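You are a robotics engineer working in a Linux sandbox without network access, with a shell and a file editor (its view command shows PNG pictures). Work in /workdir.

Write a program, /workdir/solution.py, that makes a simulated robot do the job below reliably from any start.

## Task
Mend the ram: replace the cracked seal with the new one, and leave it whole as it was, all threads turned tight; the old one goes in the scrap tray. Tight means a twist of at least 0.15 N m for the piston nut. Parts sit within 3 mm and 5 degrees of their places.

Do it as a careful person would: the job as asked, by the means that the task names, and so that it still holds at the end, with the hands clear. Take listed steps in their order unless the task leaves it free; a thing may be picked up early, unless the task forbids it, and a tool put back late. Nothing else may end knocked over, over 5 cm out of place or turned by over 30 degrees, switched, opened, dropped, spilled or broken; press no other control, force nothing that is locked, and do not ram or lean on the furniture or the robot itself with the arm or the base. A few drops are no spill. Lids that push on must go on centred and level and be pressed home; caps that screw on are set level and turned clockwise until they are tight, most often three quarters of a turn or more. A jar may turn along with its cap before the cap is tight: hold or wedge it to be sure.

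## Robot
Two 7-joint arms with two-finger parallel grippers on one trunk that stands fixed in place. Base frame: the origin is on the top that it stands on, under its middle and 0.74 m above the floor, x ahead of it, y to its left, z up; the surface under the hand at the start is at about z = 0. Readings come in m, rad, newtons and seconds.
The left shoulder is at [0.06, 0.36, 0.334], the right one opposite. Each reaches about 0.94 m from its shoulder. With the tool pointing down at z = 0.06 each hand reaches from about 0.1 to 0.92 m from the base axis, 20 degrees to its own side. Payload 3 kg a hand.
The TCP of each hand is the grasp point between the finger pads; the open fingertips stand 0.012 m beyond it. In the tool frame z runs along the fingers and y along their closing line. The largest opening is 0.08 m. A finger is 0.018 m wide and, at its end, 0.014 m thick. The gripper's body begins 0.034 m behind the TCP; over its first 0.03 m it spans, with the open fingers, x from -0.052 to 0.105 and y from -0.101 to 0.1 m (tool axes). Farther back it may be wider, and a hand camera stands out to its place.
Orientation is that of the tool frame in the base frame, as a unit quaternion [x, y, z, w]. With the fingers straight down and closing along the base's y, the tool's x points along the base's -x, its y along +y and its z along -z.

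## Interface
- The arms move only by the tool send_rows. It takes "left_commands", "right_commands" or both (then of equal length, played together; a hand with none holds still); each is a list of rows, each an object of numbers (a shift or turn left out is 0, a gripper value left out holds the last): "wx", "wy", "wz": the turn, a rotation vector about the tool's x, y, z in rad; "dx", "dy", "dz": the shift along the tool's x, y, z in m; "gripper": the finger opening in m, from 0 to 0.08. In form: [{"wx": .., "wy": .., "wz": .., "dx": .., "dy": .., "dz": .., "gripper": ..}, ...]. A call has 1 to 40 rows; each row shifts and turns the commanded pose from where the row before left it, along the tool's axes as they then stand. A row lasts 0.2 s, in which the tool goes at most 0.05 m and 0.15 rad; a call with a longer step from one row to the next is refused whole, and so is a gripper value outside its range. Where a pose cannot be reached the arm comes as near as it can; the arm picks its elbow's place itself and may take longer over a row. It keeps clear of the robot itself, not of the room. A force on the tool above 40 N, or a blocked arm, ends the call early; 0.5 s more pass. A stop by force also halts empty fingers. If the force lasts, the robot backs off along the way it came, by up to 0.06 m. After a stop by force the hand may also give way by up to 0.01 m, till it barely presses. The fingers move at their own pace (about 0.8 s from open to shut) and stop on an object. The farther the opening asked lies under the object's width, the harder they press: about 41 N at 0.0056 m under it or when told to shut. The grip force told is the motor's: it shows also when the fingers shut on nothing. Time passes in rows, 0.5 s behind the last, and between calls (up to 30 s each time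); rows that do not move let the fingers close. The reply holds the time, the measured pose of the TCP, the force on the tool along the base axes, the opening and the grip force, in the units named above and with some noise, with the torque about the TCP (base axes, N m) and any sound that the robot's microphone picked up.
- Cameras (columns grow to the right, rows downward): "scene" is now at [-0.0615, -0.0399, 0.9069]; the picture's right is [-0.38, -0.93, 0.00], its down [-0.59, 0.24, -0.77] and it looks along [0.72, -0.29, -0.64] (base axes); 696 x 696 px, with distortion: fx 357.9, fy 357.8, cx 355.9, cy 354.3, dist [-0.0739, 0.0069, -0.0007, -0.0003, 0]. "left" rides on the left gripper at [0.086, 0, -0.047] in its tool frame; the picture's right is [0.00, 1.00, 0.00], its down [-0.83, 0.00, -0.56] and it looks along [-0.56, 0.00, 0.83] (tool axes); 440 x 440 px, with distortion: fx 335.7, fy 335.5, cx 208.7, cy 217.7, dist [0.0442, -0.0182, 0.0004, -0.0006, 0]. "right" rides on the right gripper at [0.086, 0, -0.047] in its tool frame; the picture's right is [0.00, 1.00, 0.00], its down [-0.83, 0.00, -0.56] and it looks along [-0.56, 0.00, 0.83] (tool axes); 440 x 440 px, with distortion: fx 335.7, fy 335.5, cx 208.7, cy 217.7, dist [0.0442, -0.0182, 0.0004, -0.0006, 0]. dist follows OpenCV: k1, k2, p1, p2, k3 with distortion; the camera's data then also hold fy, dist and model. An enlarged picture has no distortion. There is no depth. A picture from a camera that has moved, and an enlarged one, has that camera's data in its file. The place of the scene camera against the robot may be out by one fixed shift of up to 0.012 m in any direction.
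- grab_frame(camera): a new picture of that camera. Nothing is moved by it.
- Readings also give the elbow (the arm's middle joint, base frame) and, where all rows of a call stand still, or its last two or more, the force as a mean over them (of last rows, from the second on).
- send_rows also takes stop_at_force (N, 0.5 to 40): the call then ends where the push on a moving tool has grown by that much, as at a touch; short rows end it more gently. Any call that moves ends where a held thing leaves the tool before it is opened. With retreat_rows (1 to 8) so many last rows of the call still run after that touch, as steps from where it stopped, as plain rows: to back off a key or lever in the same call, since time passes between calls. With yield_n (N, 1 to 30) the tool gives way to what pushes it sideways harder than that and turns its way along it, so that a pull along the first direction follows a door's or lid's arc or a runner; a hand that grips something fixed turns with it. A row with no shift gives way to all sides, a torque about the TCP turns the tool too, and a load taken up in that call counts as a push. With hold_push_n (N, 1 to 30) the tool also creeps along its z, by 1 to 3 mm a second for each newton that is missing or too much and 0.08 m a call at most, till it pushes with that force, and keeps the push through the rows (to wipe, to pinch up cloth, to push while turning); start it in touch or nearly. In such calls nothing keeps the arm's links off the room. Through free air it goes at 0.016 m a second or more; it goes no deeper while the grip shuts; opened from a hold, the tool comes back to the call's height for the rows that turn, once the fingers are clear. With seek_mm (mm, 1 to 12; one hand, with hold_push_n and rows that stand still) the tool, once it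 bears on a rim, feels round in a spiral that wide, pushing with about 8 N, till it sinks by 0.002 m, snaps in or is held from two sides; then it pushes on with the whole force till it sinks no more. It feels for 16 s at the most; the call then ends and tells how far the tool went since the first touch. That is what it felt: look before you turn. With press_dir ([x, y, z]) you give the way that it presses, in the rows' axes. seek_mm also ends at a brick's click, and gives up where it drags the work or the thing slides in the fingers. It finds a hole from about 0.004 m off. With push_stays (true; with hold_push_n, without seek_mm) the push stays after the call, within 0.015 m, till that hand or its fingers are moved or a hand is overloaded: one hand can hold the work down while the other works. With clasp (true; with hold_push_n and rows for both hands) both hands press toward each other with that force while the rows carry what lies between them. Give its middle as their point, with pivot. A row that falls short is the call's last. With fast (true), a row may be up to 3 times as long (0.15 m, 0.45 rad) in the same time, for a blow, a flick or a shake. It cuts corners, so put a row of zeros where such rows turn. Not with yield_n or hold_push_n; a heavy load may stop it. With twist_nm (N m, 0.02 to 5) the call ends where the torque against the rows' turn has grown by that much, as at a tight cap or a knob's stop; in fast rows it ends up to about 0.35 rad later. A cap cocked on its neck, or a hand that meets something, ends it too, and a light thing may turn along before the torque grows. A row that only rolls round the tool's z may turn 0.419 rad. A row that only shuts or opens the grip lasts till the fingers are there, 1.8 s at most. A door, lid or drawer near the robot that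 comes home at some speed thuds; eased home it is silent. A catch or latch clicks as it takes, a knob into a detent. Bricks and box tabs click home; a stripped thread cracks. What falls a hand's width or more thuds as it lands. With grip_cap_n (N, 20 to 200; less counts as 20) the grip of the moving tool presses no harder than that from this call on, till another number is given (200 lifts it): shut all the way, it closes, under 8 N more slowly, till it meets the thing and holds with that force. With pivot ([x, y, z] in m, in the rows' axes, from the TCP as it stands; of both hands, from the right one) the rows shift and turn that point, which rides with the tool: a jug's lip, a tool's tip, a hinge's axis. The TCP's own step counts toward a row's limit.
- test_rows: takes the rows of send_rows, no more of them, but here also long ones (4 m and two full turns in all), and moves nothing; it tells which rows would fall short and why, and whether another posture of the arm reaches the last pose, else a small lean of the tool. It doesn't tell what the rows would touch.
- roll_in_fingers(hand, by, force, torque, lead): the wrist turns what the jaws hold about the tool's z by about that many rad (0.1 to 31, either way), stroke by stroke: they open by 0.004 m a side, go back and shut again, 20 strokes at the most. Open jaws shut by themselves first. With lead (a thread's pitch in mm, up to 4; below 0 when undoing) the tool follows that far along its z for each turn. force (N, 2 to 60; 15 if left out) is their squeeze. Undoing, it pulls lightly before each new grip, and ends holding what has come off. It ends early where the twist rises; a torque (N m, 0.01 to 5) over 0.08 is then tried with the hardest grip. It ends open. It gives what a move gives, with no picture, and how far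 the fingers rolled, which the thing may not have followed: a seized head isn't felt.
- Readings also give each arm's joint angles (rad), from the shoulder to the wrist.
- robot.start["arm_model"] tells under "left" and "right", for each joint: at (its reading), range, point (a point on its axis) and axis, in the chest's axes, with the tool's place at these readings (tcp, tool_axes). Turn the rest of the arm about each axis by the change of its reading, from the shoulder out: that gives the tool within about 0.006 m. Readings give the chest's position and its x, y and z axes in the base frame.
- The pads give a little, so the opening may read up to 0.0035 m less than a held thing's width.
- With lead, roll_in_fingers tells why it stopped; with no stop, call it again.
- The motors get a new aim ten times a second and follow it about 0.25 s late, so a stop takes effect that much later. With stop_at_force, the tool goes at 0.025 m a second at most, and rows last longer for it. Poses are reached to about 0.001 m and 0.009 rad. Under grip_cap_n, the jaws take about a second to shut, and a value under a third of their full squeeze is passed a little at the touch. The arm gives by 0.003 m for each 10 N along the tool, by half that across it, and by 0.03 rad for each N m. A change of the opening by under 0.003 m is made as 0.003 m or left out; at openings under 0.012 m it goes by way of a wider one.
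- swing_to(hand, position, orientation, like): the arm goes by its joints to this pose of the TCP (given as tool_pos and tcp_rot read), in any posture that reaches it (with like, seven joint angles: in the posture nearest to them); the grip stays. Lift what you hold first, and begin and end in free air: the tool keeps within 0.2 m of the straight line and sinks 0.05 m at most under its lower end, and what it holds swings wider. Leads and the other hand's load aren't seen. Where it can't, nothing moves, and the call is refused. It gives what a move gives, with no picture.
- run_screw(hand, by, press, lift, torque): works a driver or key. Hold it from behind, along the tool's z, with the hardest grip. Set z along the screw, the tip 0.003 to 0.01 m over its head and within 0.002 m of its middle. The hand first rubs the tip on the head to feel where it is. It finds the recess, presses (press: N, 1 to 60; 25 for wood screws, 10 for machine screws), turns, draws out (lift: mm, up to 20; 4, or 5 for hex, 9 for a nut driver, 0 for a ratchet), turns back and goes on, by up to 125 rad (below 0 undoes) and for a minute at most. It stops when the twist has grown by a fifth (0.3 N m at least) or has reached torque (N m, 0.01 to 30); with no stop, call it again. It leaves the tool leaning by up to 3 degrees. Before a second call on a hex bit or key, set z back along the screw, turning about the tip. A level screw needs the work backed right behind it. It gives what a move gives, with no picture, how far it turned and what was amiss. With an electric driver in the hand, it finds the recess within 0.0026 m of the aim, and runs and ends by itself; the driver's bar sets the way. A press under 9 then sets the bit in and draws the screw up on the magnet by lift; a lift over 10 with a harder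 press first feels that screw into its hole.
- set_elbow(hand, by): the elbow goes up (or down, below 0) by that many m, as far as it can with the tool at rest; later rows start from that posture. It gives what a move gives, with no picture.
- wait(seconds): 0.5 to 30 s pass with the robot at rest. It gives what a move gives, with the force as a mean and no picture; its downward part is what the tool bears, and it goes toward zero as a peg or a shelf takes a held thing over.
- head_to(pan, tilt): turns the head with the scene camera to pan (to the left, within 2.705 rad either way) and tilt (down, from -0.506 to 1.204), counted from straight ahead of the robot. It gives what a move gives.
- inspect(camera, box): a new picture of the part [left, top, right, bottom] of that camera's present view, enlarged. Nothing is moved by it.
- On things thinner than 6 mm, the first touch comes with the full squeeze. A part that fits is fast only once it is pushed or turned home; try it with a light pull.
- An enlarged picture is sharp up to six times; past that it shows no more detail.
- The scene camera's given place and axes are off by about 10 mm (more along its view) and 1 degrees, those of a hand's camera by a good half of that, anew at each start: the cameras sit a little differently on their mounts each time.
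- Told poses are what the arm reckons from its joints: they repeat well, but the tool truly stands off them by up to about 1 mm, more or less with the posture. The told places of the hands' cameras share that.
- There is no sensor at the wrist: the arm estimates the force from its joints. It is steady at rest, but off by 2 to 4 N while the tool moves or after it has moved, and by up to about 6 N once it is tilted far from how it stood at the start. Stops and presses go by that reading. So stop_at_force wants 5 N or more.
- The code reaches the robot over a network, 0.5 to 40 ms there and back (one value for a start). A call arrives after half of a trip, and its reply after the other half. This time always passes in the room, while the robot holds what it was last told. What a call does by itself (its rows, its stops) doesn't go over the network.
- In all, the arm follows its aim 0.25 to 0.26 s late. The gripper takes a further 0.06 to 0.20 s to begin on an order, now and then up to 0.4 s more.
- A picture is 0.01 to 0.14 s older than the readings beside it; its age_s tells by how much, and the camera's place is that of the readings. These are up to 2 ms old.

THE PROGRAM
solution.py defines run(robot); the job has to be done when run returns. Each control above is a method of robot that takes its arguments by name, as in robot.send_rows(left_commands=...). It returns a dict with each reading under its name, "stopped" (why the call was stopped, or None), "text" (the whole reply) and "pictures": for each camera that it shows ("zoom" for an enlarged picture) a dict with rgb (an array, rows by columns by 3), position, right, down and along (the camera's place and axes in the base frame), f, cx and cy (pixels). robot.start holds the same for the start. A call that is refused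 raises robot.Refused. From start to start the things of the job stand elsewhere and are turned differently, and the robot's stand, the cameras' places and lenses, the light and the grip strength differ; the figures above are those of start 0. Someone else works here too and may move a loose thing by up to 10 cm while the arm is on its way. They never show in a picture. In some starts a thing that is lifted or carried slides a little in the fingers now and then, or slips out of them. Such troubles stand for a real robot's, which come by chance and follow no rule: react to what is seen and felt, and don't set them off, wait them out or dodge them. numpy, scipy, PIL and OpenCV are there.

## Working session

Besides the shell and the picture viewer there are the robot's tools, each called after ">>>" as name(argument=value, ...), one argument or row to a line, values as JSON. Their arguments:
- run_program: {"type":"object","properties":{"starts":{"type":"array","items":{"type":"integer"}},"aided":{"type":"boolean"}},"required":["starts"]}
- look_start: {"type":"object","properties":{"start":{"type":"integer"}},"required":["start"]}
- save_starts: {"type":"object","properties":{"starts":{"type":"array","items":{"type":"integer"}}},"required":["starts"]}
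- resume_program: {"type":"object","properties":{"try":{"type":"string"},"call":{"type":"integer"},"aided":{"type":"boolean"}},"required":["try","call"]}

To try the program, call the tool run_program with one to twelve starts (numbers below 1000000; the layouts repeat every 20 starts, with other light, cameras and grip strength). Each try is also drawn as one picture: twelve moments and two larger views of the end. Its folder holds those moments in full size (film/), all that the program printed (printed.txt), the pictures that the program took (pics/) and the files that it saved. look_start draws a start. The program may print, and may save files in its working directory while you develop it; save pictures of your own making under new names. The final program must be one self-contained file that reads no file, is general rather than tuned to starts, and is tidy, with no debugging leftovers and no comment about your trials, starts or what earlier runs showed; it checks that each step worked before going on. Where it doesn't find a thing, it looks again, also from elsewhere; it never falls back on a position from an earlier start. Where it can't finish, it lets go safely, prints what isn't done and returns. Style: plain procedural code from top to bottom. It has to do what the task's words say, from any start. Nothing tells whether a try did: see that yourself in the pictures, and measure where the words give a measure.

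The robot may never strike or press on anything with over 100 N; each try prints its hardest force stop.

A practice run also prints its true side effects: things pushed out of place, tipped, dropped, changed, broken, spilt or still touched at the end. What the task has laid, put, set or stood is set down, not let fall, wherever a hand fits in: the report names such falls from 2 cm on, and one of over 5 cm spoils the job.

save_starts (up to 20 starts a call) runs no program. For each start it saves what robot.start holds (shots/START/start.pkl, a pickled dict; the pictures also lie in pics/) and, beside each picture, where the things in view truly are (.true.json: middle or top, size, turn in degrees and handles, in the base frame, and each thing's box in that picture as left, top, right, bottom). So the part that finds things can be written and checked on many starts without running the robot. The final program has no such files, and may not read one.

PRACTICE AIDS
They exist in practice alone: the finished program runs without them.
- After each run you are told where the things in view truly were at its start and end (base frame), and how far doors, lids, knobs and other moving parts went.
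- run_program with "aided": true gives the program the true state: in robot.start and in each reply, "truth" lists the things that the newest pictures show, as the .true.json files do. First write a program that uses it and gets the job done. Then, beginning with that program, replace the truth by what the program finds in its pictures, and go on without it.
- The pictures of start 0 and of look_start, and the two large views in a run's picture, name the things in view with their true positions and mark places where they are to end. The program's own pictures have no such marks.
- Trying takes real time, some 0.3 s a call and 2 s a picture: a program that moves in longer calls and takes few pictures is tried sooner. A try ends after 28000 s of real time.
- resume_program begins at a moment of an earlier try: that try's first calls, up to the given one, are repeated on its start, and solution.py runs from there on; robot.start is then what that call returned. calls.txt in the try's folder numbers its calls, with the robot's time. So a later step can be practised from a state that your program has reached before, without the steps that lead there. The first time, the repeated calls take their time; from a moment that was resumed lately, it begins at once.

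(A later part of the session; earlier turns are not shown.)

View /workdir/v/a.png

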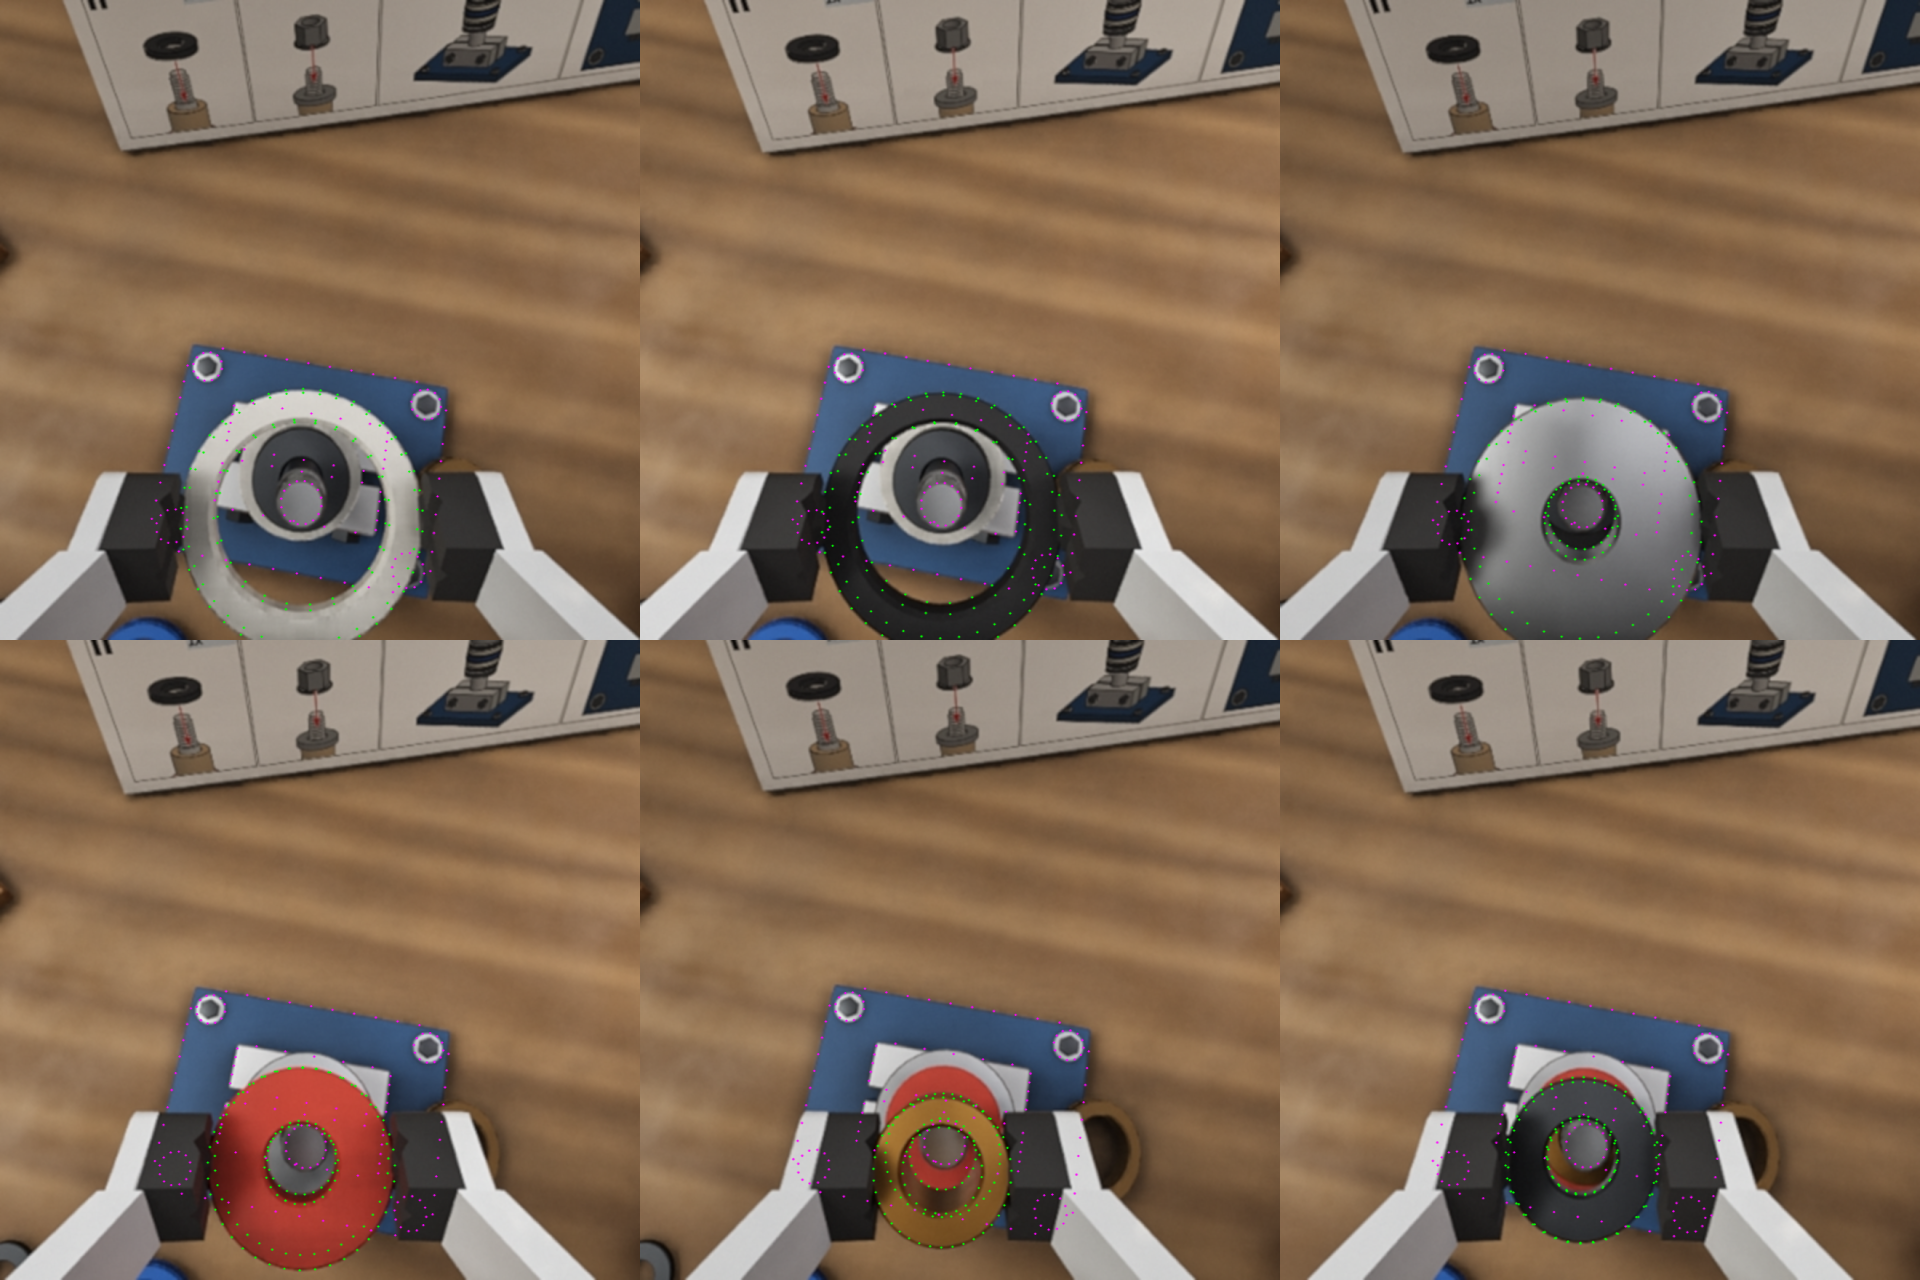

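```bash
cd /workdir && for r in 005_start0 006_start0 011_start0 012_start0 013_start0; do echo "== $r"; cat runs/$r/printed.txt runs/$r/log.txt 2>/dev/null | cut -c1-330 | head -40; done; tail -32 runs/013_start0/solution.py
```

```text
== 005_start0
above: t=18.1 p=[ 0.5499 -0.0596  0.1902] F=[0.5, -2.5, -0.1] T=[0.45, -0.1, -0.03] op=0.032 gf=0.0 q7=1.719 stop=None 
      thick washer [0.55, -0.06, 0.148] 0.0 0
      piston nut [0.55, -0.06, 0.157] 0.0 0
grip: t=21.2 p=[ 0.5499 -0.0594  0.1656] F=[-0.2, -2.7, -0.6] T=[0.29, -0.12, -0.23] op=0.0184 gf=40.8 q7=1.698 stop=None 
      thick washer [0.55, -0.06, 0.148] 0.0 0
      piston nut [0.55, -0.06, 0.157] 0.0 0
turn: t=24.8 p=[ 0.5504 -0.0602  0.1668] F=[0.1, -4.4, 0.7] T=[-0.23, -0.36, -0.19] op=0.0184 gf=41.2 q7=-2.169 stop=None 
      thick washer [0.55, -0.06, 0.148] 0.0 0
      piston nut [0.55, -0.06, 0.159] -120.0 0
pull: t=26.1 p=[ 0.5504 -0.0602  0.1668] F=[1.9, -3.4, -3.6] T=[-0.2, -0.38, -0.17] op=0.0184 gf=41.3 q7=-2.169 stop=None 
      thick washer [0.55, -0.06, 0.148] 0.0 0
      piston nut [0.55, -0.06, 0.159] -120.0 0
grip: t=34.0 p=[ 0.55   -0.0603  0.1674] F=[-1.4, -1.0, 1.8] T=[0.12, 0.14, -0.2] op=0.0182 gf=40.8 q7=1.702 stop=None 
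      thick washer [0.55, -0.06, 0.148] 0.0 0
      piston nut [0.55, -0.06, 0.159] -120.0 0
turn: t=37.6 p=[ 0.5498 -0.0601  0.1685] F=[-3.3, -0.4, 1.3] T=[0.12, -0.22, -0.36] op=0.0182 gf=41.3 q7=-2.175 stop=None 
      thick washer [0.55, -0.06, 0.148] 0.0 0
      piston nut [0.55, -0.06, 0.16] 121.0 0
pull: t=38.9 p=[ 0.5498 -0.0601  0.1685] F=[-2.0, 0.7, -3.5] T=[0.16, -0.24, -0.33] op=0.0182 gf=41.4 q7=-2.173 stop=None 
      thick washer [0.55, -0.06, 0.148] 0.0 0
      piston nut [0.55, -0.06, 0.16] 121.0 0
grip: t=47.2 p=[ 0.55   -0.0601  0.1681] F=[-0.5, -2.0, 0.5] T=[0.21, 0.32, -0.26] op=0.0184 gf=40.9 q7=1.702 stop=None 
      thick washer [0.55, -0.06, 0.148] 0.0 0
      piston nut [0.55, -0.06, 0.16] 120.0 0
turn: t=50.8 p=[ 0.5496 -0.0599  0.1693] F=[0.2, -1.1, 0.2] T=[0.14, -0.21, -0.05] op=0.0184 gf=41.1 q7=-2.161 stop=None 
      thick washer [0.55, -0.06, 0.148] 0.0 0
      piston nut [0.55, -0.06, 0.161] 0.0 0
pull: t=52.1 p=[ 0.5496 -0.0599  0.1693] F=[1.1, -0.5, -5.9] T=[0.15, -0.21, -0.05] op=0.0184 gf=41.7 q7=-2.159 stop=None 
      thick washer [0.55, -0.06, 0.148] 0.0 0
      piston nut [0.55, -0.06, 0.161] 0.0 0
grip: t=60.0 p=[ 0.5498 -0.0596  0.1693] F=[0.1, -1.4, 0.1] T=[0.22, -0.16, -0.21] op=0.0184 gf=40.6 q7=1.707 stop=None 
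      thick washer [0.55, -0.06, 0.148] 0.0 0
      piston nut [0.55, -0.06, 0.161] 0.0 0
turn: t=63.6 p=[ 0.5501 -0.0603  0.1704] F=[2.4, -2.7, -0.5] T=[0.38, -0.14, -0.29] op=0.0184 gf=41.1 q7=-2.168 stop=None 
      thick washer [0.55, -0.06, 0.148] 0.0 0
      piston nut [0.55, -0.06, 0.162] -119.0 0
pull: t=64.9 p=[ 0.5501 -0.0603  0.1705] F=[0.4, -1.5, -5.8] T=[0.41, -0.18, -0.26] op=0.0184 gf=40.5 q7=-2.164 stop=None 
      thick washer [0.55, -0.06, 0.148] 0.0 0
      piston nut [0.55, -0.06, 0.162] -120.0 0
grip: t=73.1 p=[ 0.5497 -0.0597  0.1695] F=[2.4, -1.0, 1.0] T=[0.28, -0.07, -0.29] op=0.0184 gf=40.9 q7=1.707 stop=None 
== 006_start0
grip: t=138.8 p=[ 0.5498 -0.0603  0.1758] F=[1.4, -1.3, 1.2] T=[-0.01, 0.16, -0.11] op=0.0184 gf=40.8 q7=1.745 stop=None 
      piston nut [0.55, -0.06, 0.168] 0.0 0
pull: t=141.3 p=[ 0.5498 -0.0597  0.1797] F=[-0.7, -1.4, 0.4] T=[0.09, -0.03, -0.44] op=0.0184 gf=41.2 q7=0.803 stop=None 
      piston nut [0.55, -0.06, 0.172] 60.0 0
up: t=142.3 p=[ 0.5497 -0.06    0.1948] F=[-0.6, -1.4, -0.2] T=[0.18, -0.08, -0.37] op=0.0184 gf=41.5 q7=0.826 stop=None 
      piston nut [0.55, -0.06, 0.187] 60.0 0
up: t=143.9 p=[ 0.5501 -0.0592  0.2094] F=[0.0, -0.8, 0.7] T=[0.2, -0.11, -0.16] op=0.0184 gf=41.0 q7=0.36 stop=None 
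      piston nut [0.55, -0.059, 0.201] 90.0 0
low: t=148.2 p=[ 0.6602 -0.2508  0.0302] F=[-0.1, -0.2, 1.3] T=[-0.04, 0.0, -0.27] op=0.0184 gf=40.6 q7=-0.244 stop=None 
      piston nut [0.66, -0.251, 0.022] 90.0 0
touch: t=151.1 p=[ 0.6604 -0.2501  0.0149] F=[0.3, -1.6, 1.0] T=[0.17, -0.08, -0.04] op=0.0184 gf=40.5 q7=-0.25 stop=stopped in row 12 (right hand): the force on the tool changed by as much as was asked; the commanded pose now lies on the row's line, as far along as the tool got stopped in row 12 (right hand): the force on the t
      piston nut [0.66, -0.25, 0.007] 90.0 0
wait: t=152.1 p=[ 0.6604 -0.2501  0.0149] F=[0.3, -1.7, 0.7] T=[0.2, -0.1, -0.06] op=0.0184 gf=41.0 q7=-0.25 stop=None 
      piston nut [0.66, -0.25, 0.007] 90.0 0
open: t=153.1 p=[ 0.6604 -0.2502  0.0148] F=[0.5, -1.6, 0.6] T=[0.18, -0.09, -0.05] op=0.0403 gf=0.0 q7=-0.25 stop=None 
      piston nut [0.66, -0.25, 0.007] 90.0 0
up: t=154.2 p=[ 0.6594 -0.2493  0.0603] F=[0.2, -0.9, 1.2] T=[0.19, -0.04, -0.15] op=0.0403 gf=0.1 q7=-0.211 stop=None 
      piston nut [0.66, -0.25, 0.007] 90.0 0
== 011_start0
right [0.007, -0.613, -1.199, 2.002, -0.51, 1.501, 0.311]
left [0.01, -0.614, -1.203, 1.998, -0.511, 1.508, 0.311]
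[1.054, -0.494, -0.407, 2.604, 0.042, 1.131, -2.108]
[1.098, -0.55, -0.473, 2.274, 0.288, 1.669, -2.086]
[0.639, -1.354, 0.105, 2.826, 0.274, 1.637, -1.41]
[0.827, -0.274, -0.201, 2.724, 0.375, 0.969, -2.409]
right [0.012, -0.614, -1.204, 1.997, -0.513, 1.508, 0.312]
[1.641, -0.255, -0.77, 2.546, 2.431, 0.833, 0.325]
[1.513, -0.23, -0.644, 2.55, 2.431, 0.853, -0.433]
[1.442, -0.22, -0.574, 2.555, 2.436, 0.869, -1.208]
[1.401, -0.215, -0.534, 2.555, 2.443, 0.871, -1.986]
[1.297, -0.206, -0.431, 2.557, 2.443, 0.881, -2.756]
[1.258, -0.201, -0.393, 2.559, 2.447, 0.887, -3.536]
left [0.012, -0.618, -1.204, 1.998, -0.511, 1.506, 0.307]
== 012_start0
gripped: t=8.2 p=[ 0.5498 -0.0601  0.1654] q7=2.054 F=[-0.6, -0.9, 0.4] T=[0.12, -0.05, -0.34] op=0.0184  [([0.55, -0.06, 0.157], 0.0, 0)]
  loosen: t=9.0 p=[ 0.5498 -0.0601  0.1654] q7=2.023 F=[0.9, -0.3, 1.1] T=[0.07, -0.05, -0.29] op=0.0184  [([0.55, -0.06, 0.157], 2.0, 0)]
  loosen: t=9.7 p=[ 0.5498 -0.0601  0.1654] q7=1.995 F=[0.3, -0.9, 1.3] T=[0.11, -0.09, -0.24] op=0.0184  [([0.55, -0.06, 0.157], 4.0, 0)]
  loosen: t=10.5 p=[ 0.5498 -0.0601  0.1654] q7=1.97 F=[0.4, -0.8, 1.2] T=[-0.04, -0.06, -0.15] op=0.0184  [([0.55, -0.06, 0.157], 5.0, 0)]
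  loosen: t=11.2 p=[ 0.5498 -0.0601  0.1654] q7=1.937 F=[0.5, -0.7, 1.6] T=[-0.1, -0.15, -0.06] op=0.0184  [([0.55, -0.06, 0.157], 7.0, 0)]
  loosen: t=12.0 p=[ 0.5498 -0.0601  0.1654] q7=1.913 F=[0.7, -0.9, 1.4] T=[0.0, -0.18, -0.03] op=0.0184  [([0.55, -0.06, 0.157], 8.0, 0)]
  loosen: t=12.7 p=[ 0.5498 -0.0601  0.1655] q7=1.878 F=[0.3, -0.9, 1.5] T=[0.08, -0.14, -0.08] op=0.0184  [([0.55, -0.06, 0.157], 11.0, 0)]
undo: t=15.7 p=[ 0.5496 -0.06    0.1667] q7=-1.948 F=[1.0, -1.1, 1.1] T=[0.14, -0.06, -0.22] op=0.0184  [([0.55, -0.06, 0.159], -120.0, 0)]
undo: t=24.1 p=[ 0.5498 -0.0599  0.1674] q7=-1.943 F=[-0.5, -0.6, 1.2] T=[-0.09, -0.19, -0.2] op=0.0184  [([0.55, -0.06, 0.16], 120.0, 0)]
undo: t=32.2 p=[ 0.5497 -0.0601  0.1689] q7=-1.939 F=[0.5, -1.4, 0.6] T=[0.01, -0.01, -0.25] op=0.0184  [([0.55, -0.06, 0.161], 0.0, 0)]
undo: t=40.5 p=[ 0.5498 -0.0599  0.1699] q7=-1.958 F=[0.6, -1.7, 1.2] T=[0.15, 0.05, -0.43] op=0.0184  [([0.55, -0.06, 0.162], -120.0, 0)]
undo: t=48.6 p=[ 0.5495 -0.0597  0.1713] q7=-1.957 F=[0.9, -2.0, -0.2] T=[0.28, -0.07, -0.39] op=0.0184  [([0.55, -0.06, 0.163], 120.0, 0)]
undo: t=56.9 p=[ 0.5498 -0.0602  0.1724] q7=-1.96 F=[-0.2, -1.4, 1.8] T=[0.17, -0.25, -0.3] op=0.0184  [([0.55, -0.06, 0.164], 0.0, 0)]
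undo: t=65.0 p=[ 0.5498 -0.0598  0.1734] q7=-1.957 F=[0.5, -2.9, 0.8] T=[0.32, -0.13, -0.37] op=0.0184  [([0.55, -0.06, 0.166], -120.0, 0)]
undo: t=73.2 p=[ 0.5499 -0.0599  0.1741] q7=-1.953 F=[0.5, -2.0, 0.0] T=[0.36, 0.02, -0.37] op=0.0184  [([0.55, -0.06, 0.167], 120.0, 0)]
undo: t=81.5 p=[ 0.5495 -0.06    0.1753] q7=-1.951 F=[0.3, -0.8, 0.9] T=[0.13, 0.09, -0.26] op=0.0184  [([0.55, -0.06, 0.168], 0.0, 0)]
undo: t=89.7 p=[ 0.5501 -0.0599  0.1771] q7=-1.955 F=[0.3, -1.7, 0.1] T=[0.2, -0.13, -0.4] op=0.0184  [([0.55, -0.06, 0.169], -120.0, 0)]
up: t=91.0 p=[ 0.5496 -0.0596  0.1997] q7=-1.97 F=[-0.2, -2.4, -0.9] T=[0.14, -0.12, -0.35] op=0.0184  [([0.55, -0.06, 0.192], -120.0, 0)]
over: t=92.0 p=[ 0.5508 -0.0596  0.1845] q7=-1.958 F=[1.0, -1.9, 0.7] T=[0.18, 0.02, 0.02] op=0.0184  [([0.551, -0.06, 0.177], -120.0, 0)]
touch: t=93.8 p=[ 0.5502 -0.0602  0.1756] q7=-1.965 F=[-0.3, -0.2, 2.0] T=[0.03, -0.17, -0.12] op=0.0184 stopped in row 6 (right hand): the force on the tool changed by as much as was asked; the commanded pose now lies on the row's line, as far along as the tool got [([0.55, -0.06, 0.168], -120.0, 0)]
touch: t=93.8 p=[ 0.5502 -0.0602  0.1756] q7=-1.965 F=[-0.3, -0.2, 2.0] T=[0.03, -0.17, -0.12] op=0.0184 stopped in row 6 (right hand): the force on the tool changed by as much as was asked; the commanded pose now lies on the row's line, as far along as the tool got [([0.55, -0.06, 0.168], -120.0, 0)]
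before: t=93.8 p=[ 0.5502 -0.0602  0.1756] q7=-1.965 F=[-0.3, -0.2, 2.0] T=[0.03, -0.17, -0.12] op=0.0184 stopped in row 6 (right hand): the force on the tool changed by as much as was asked; the commanded pose now lies on the row's line, as far along as the tool got [([0.55, -0.06, 0.168], -120.0, 0)]
turn: t=95.5 p=[ 0.5499 -0.0603  0.1752] q7=-0.824 F=[0.1, -1.0, 1.7] T=[0.1, 0.08, -0.2] op=0.0184 stopped in row 6 (right hand): the torque grew by the amount asked; the commanded pose is now the measured one [([0.55, -0.06, 0.168], 172.0, 0)]
rest: t=97.1 p=[ 0.5499 -0.0603  0.1752] q7=-0.822 F=[0.3, -1.0, 2.0] T=[0.09, 0.09, -0.2] op=0.0184  [([0.55, -0.06, 0.168], 172.0, 0)]
  more: t=98.2 p=[ 0.5499 -0.0603  0.1752] q7=-0.813 F=[0.6, -1.0, 1.8] T=[0.06, 0.1, -0.34] op=0.0184  [([0.55, -0.06, 0.168], 171.0, 0)]
  more: t=99.4 p=[ 0.5499 -0.0603  0.1752] q7=-0.806 F=[0.7, -0.8, 1.1] T=[0.09, 0.1, -0.3] op=0.0184  [([0.55, -0.06, 0.168], 171.0, 0)]
  more: t=100.5 p=[ 0.5499 -0.0603  0.1752] q7=-0.799 F=[0.8, -1.0, 0.8] T=[0.13, 0.07, -0.23] op=0.0184  [([0.55, -0.06, 0.168], 170.0, 0)]
  more: t=101.7 p=[ 0.5499 -0.0603  0.1752] q7=-0.791 F=[0.4, -1.0, 0.6] T=[0.13, 0.02, -0.29] op=0.0184  [([0.55, -0.06, 0.168], 170.0, 0)]
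open: t=104.2 p=[ 0.5499 -0.0603  0.1752] q7=-0.791 F=[0.4, -1.0, 0.5] T=[0.12, 0.02, -0.29] op=0.0403  [([0.55, -0.06, 0.168], 170.0, 0)]
end: t=105.2 p=[ 0.5496 -0.0604  0.2   ] q7=-0.799 F=[0.4, -0.4, 0.8] T=[0.24, -0.02, -0.45] op=0.0403  [([0.55, -0.06, 0.168], 170.0, 0)]
== 013_start0
start: t=94.8 p=[ 0.5501 -0.0601  0.1757] q7=-1.965 F=[-5.0, -2.6, 3.4] T=[0.03, -0.18, -0.11] op=0.0184  [([0.55, -0.06, 0.168], -120.0, 0)]
dict_keys(['stopped', 'text', 'time', 'left_tool_pos', 'left_tcp_rot', 'left_contact_force', 'left_mean force', 'left_wrist_torque', 'left_opening', 'left_grasp_force', 'left_joint angles', 'left_elbow', 'right_tool_pos', 'right_tcp_rot', 'right_contact_force', 'right_mean force', 'right_wrist_torque', 'right_opening', 'right_gr
rolled: t=102.9 p=[ 0.5509 -0.0594  0.1748] q7=0.939 F=[0.4, -1.7, 2.0] T=[-0.01, -0.02, -0.1] op=0.0296 fingers rolled: 3.002 | strokes: 2 [([0.55, -0.06, 0.167], 68.0, 0)]
   : t=102.9 p=[ 0.5509 -0.0594  0.1748] q7=0.939 F=[0.4, -1.7, 2.0] T=[-0.01, -0.02, -0.1] op=0.0296 fingers rolled: 3.002 | strokes: 2 [([0.55, -0.06, 0.167], 68.0, 0)]
dict_keys(['stopped', 'text', 'time', 'left_tool_pos', 'left_tcp_rot', 'left_contact_force', 'left_mean force', 'left_wrist_torque', 'left_opening', 'left_grasp_force', 'left_joint angles', 'left_elbow', 'right_tool_pos', 'right_tcp_rot', 'right_contact_force', 'right_mean force', 'right_wrist_torque', 'right_opening', 'right_gr
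rolled: t=129.7 p=[ 0.5501 -0.0601  0.1729] q7=0.949 F=[0.0, -1.3, 1.5] T=[0.08, -0.01, -0.2] op=0.0296 fingers rolled: 6.283 | strokes: 3 [([0.55, -0.06, 0.165], 68.0, 0)]
   : t=129.7 p=[ 0.5501 -0.0601  0.1729] q7=0.949 F=[0.0, -1.3, 1.5] T=[0.08, -0.01, -0.2] op=0.0296 fingers rolled: 6.283 | strokes: 3 [([0.55, -0.06, 0.165], 68.0, 0)]
dict_keys(['stopped', 'text', 'time', 'left_tool_pos', 'left_tcp_rot', 'left_contact_force', 'left_mean force', 'left_wrist_torque', 'left_opening', 'left_grasp_force', 'left_joint angles', 'left_elbow', 'right_tool_pos', 'right_tcp_rot', 'right_contact_force', 'right_mean force', 'right_wrist_torque', 'right_opening', 'right_gr
rolled: t=199.3 p=[ 0.5488 -0.0598  0.1686] q7=1.799 F=[-0.5, -0.8, 1.3] T=[0.27, -0.29, -0.14] op=0.0296 fingers rolled: 19.722 | strokes: 7 [([0.55, -0.06, 0.16], 17.0, 0)]
   : t=199.3 p=[ 0.5488 -0.0598  0.1686] q7=1.799 F=[-0.5, -0.8, 1.3] T=[0.27, -0.29, -0.14] op=0.0296 fingers rolled: 19.722 | strokes: 7 [([0.55, -0.06, 0.16], 17.0, 0)]
dict_keys(['stopped', 'text', 'time', 'left_tool_pos', 'left_tcp_rot', 'left_contact_force', 'left_mean force', 'left_wrist_torque', 'left_opening', 'left_grasp_force', 'left_joint angles', 'left_elbow', 'right_tool_pos', 'right_tcp_rot', 'right_contact_force', 'right_mean force', 'right_wrist_torque', 'right_opening', 'right_gr
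rolled: t=251.9 p=[ 0.5504 -0.0601  0.1653] q7=0.398 F=[0.5, -1.5, 1.3] T=[0.06, -0.11, -0.2] op=0.0304 fingers rolled: 8.57 | strokes: 6 | stopped: the twist at the wrist rose to the torque asked for [([0.55, -0.06, 0.157], -139.0, 0)]
   : t=251.9 p=[ 0.5504 -0.0601  0.1653] q7=0.398 F=[0.5, -1.5, 1.3] T=[0.06, -0.11, -0.2] op=0.0304 fingers rolled: 8.57 | strokes: 6 | stopped: the twist at the wrist rose to the torque asked for [([0.55, -0.06, 0.157], -139.0, 0)]
rolled again: t=263.5 p=[ 0.5503 -0.0601  0.165 ] q7=0.436 F=[-0.1, -2.1, 1.8] T=[0.13, -0.08, -0.16] op=0.0298 fingers rolled: 0.017 | strokes: 2 | stopped: the twist at the wrist rose to the torque asked for [([0.55, -0.06, 0.157], -139.0, 0)]
   : t=263.5 p=[ 0.5503 -0.0601  0.165 ] q7=0.436 F=[-0.1, -2.1, 1.8] T=[0.13, -0.08, -0.16] op=0.0298 fingers rolled: 0.017 | strokes: 2 | stopped: the twist at the wrist rose to the torque asked for [([0.55, -0.06, 0.157], -139.0, 0)]
rolled 0.6: t=271.3 p=[ 0.5503 -0.0604  0.1648] q7=1.393 F=[0.1, -0.5, 0.8] T=[-0.03, -0.02, -0.04] op=0.0298 fingers rolled: 0.995 | strokes: 1 [([0.55, -0.06, 0.157], -140.0, 0)]
   : t=271.3 p=[ 0.5503 -0.0604  0.1648] q7=1.393 F=[0.1, -0.5, 0.8] T=[-0.03, -0.02, -0.04] op=0.0298 fingers rolled: 0.995 | strokes: 1 [([0.55, -0.06, 0.157], -140.0, 0)]
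rolled 1.2: t=284.2 p=[ 0.5504 -0.0611  0.1646] q7=1.606 F=[-0.5, -0.4, 0.8] T=[0.02, -0.03, -0.08] op=0.0301 fingers rolled: 0.995 | strokes: 1 [([0.55, -0.06, 0.157], -140.0, 0)]
   : t=284.2 p=[ 0.5504 -0.0611  0.1646] q7=1.606 F=[-0.5, -0.4, 0.8] T=[0.02, -0.03, -0.08] op=0.0301 fingers rolled: 0.995 | strokes: 1 [([0.55, -0.06, 0.157], -140.0, 0)]
rolled 3: t=297.5 p=[ 0.5501 -0.0622  0.165 ] q7=1.637 F=[0.6, -1.7, 0.7] T=[0.23, 0.02, -0.21] op=0.0322 fingers rolled: 0.995 | strokes: 1 [([0.55, -0.06, 0.157], -140.0, 0)]
   : t=297.5 p=[ 0.5501 -0.0622  0.165 ] q7=1.637 F=[0.6, -1.7, 0.7] T=[0.23, 0.02, -0.21] op=0.0322 fingers rolled: 0.995 | strokes: 1 [([0.55, -0.06, 0.157], -140.0, 0)]
def fk(A,q):
    R=np.eye(3);t=np.zeros(3);P=[];X=[]
    for i in range(7):
        P.append(R@A['pt'][i]+t);X.append(R@A['ax'][i])
        Ri=rodr(A['ax'][i],q[i]-A['at'][i])
        t=t+R@(A['pt'][i]-Ri@A['pt'][i]);R=R@Ri
    return R@A['tcp']+t,R@A['R'],np.array(P),np.array(X)
def ik(A,p,R,q0,n=60):
    q=np.array(q0,float);lo,hi=A['rng'].T;mid=(lo+hi)/2;half=(hi-lo)/2
    for it in range(n):
        pp,RR,P,X=fk(A,q)
        e=np.r_[p-pp,Rot.from_matrix(R@RR.T).as_rotvec()*0.3]
        J=np.vstack([np.cross(X,pp-P).T,X.T*0.3])
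        Jp=J.T@np.linalg.inv(J@J.T+1e-4*np.eye(6))
        u=(q-mid)/half
        g=-0.3*u**7-0.1*np.array([0,0,q[2],0,0,0,0])
        dq=Jp@e+(np.eye(7)-Jp@J)@g*(it<n-8)
        dq*=min(1,0.4/np.abs(dq).max())
        q=np.clip(q+dq,lo,hi)
    return q,np.linalg.norm(e)
def lg(tag,h):
    r=S['r']; p,R=pose(h); n=[t for t in S['truth'] if t['name']=='piston nut']
    print(f"{tag}: t={r['time']} p={p} q7={r[h+'_joint angles'][6]} F={r[h+'_contact_force']} T={r[h+'_wrist_torque']} op={r[h+'_opening']} {extra(r)[:500]}", [(t['centre'],t['yaw'],t['tilt']) for t in n])
def run(robot):
    init(robot); h='right'; U=np.array([0,0,1.])
    call('wait',seconds=0.5); lg('start',h)
    for by in (3,6.28,20,20):
        r=call('roll_in_fingers',hand=h,by=by,force=20,torque=0.3,lead=1.75); print(r.keys()); lg('rolled',h); shot(h,'r'); lg('   ',h)
    r=call('roll_in_fingers',hand=h,by=3,force=20,torque=0.3,lead=1.75); lg('rolled again',h); shot(h,'r'); lg('   ',h)
    r=call('roll_in_fingers',hand=h,by=1,force=20,torque=0.6,lead=1.75); lg('rolled 0.6',h); shot(h,'r'); lg('   ',h)
    r=call('roll_in_fingers',hand=h,by=1,force=20,torque=1.2,lead=1.75); lg('rolled 1.2',h); shot(h,'r'); lg('   ',h)
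    r=call('roll_in_fingers',hand=h,by=1,force=20,torque=3,lead=1.75); lg('rolled 3',h); shot(h,'r'); lg('   ',h)
```

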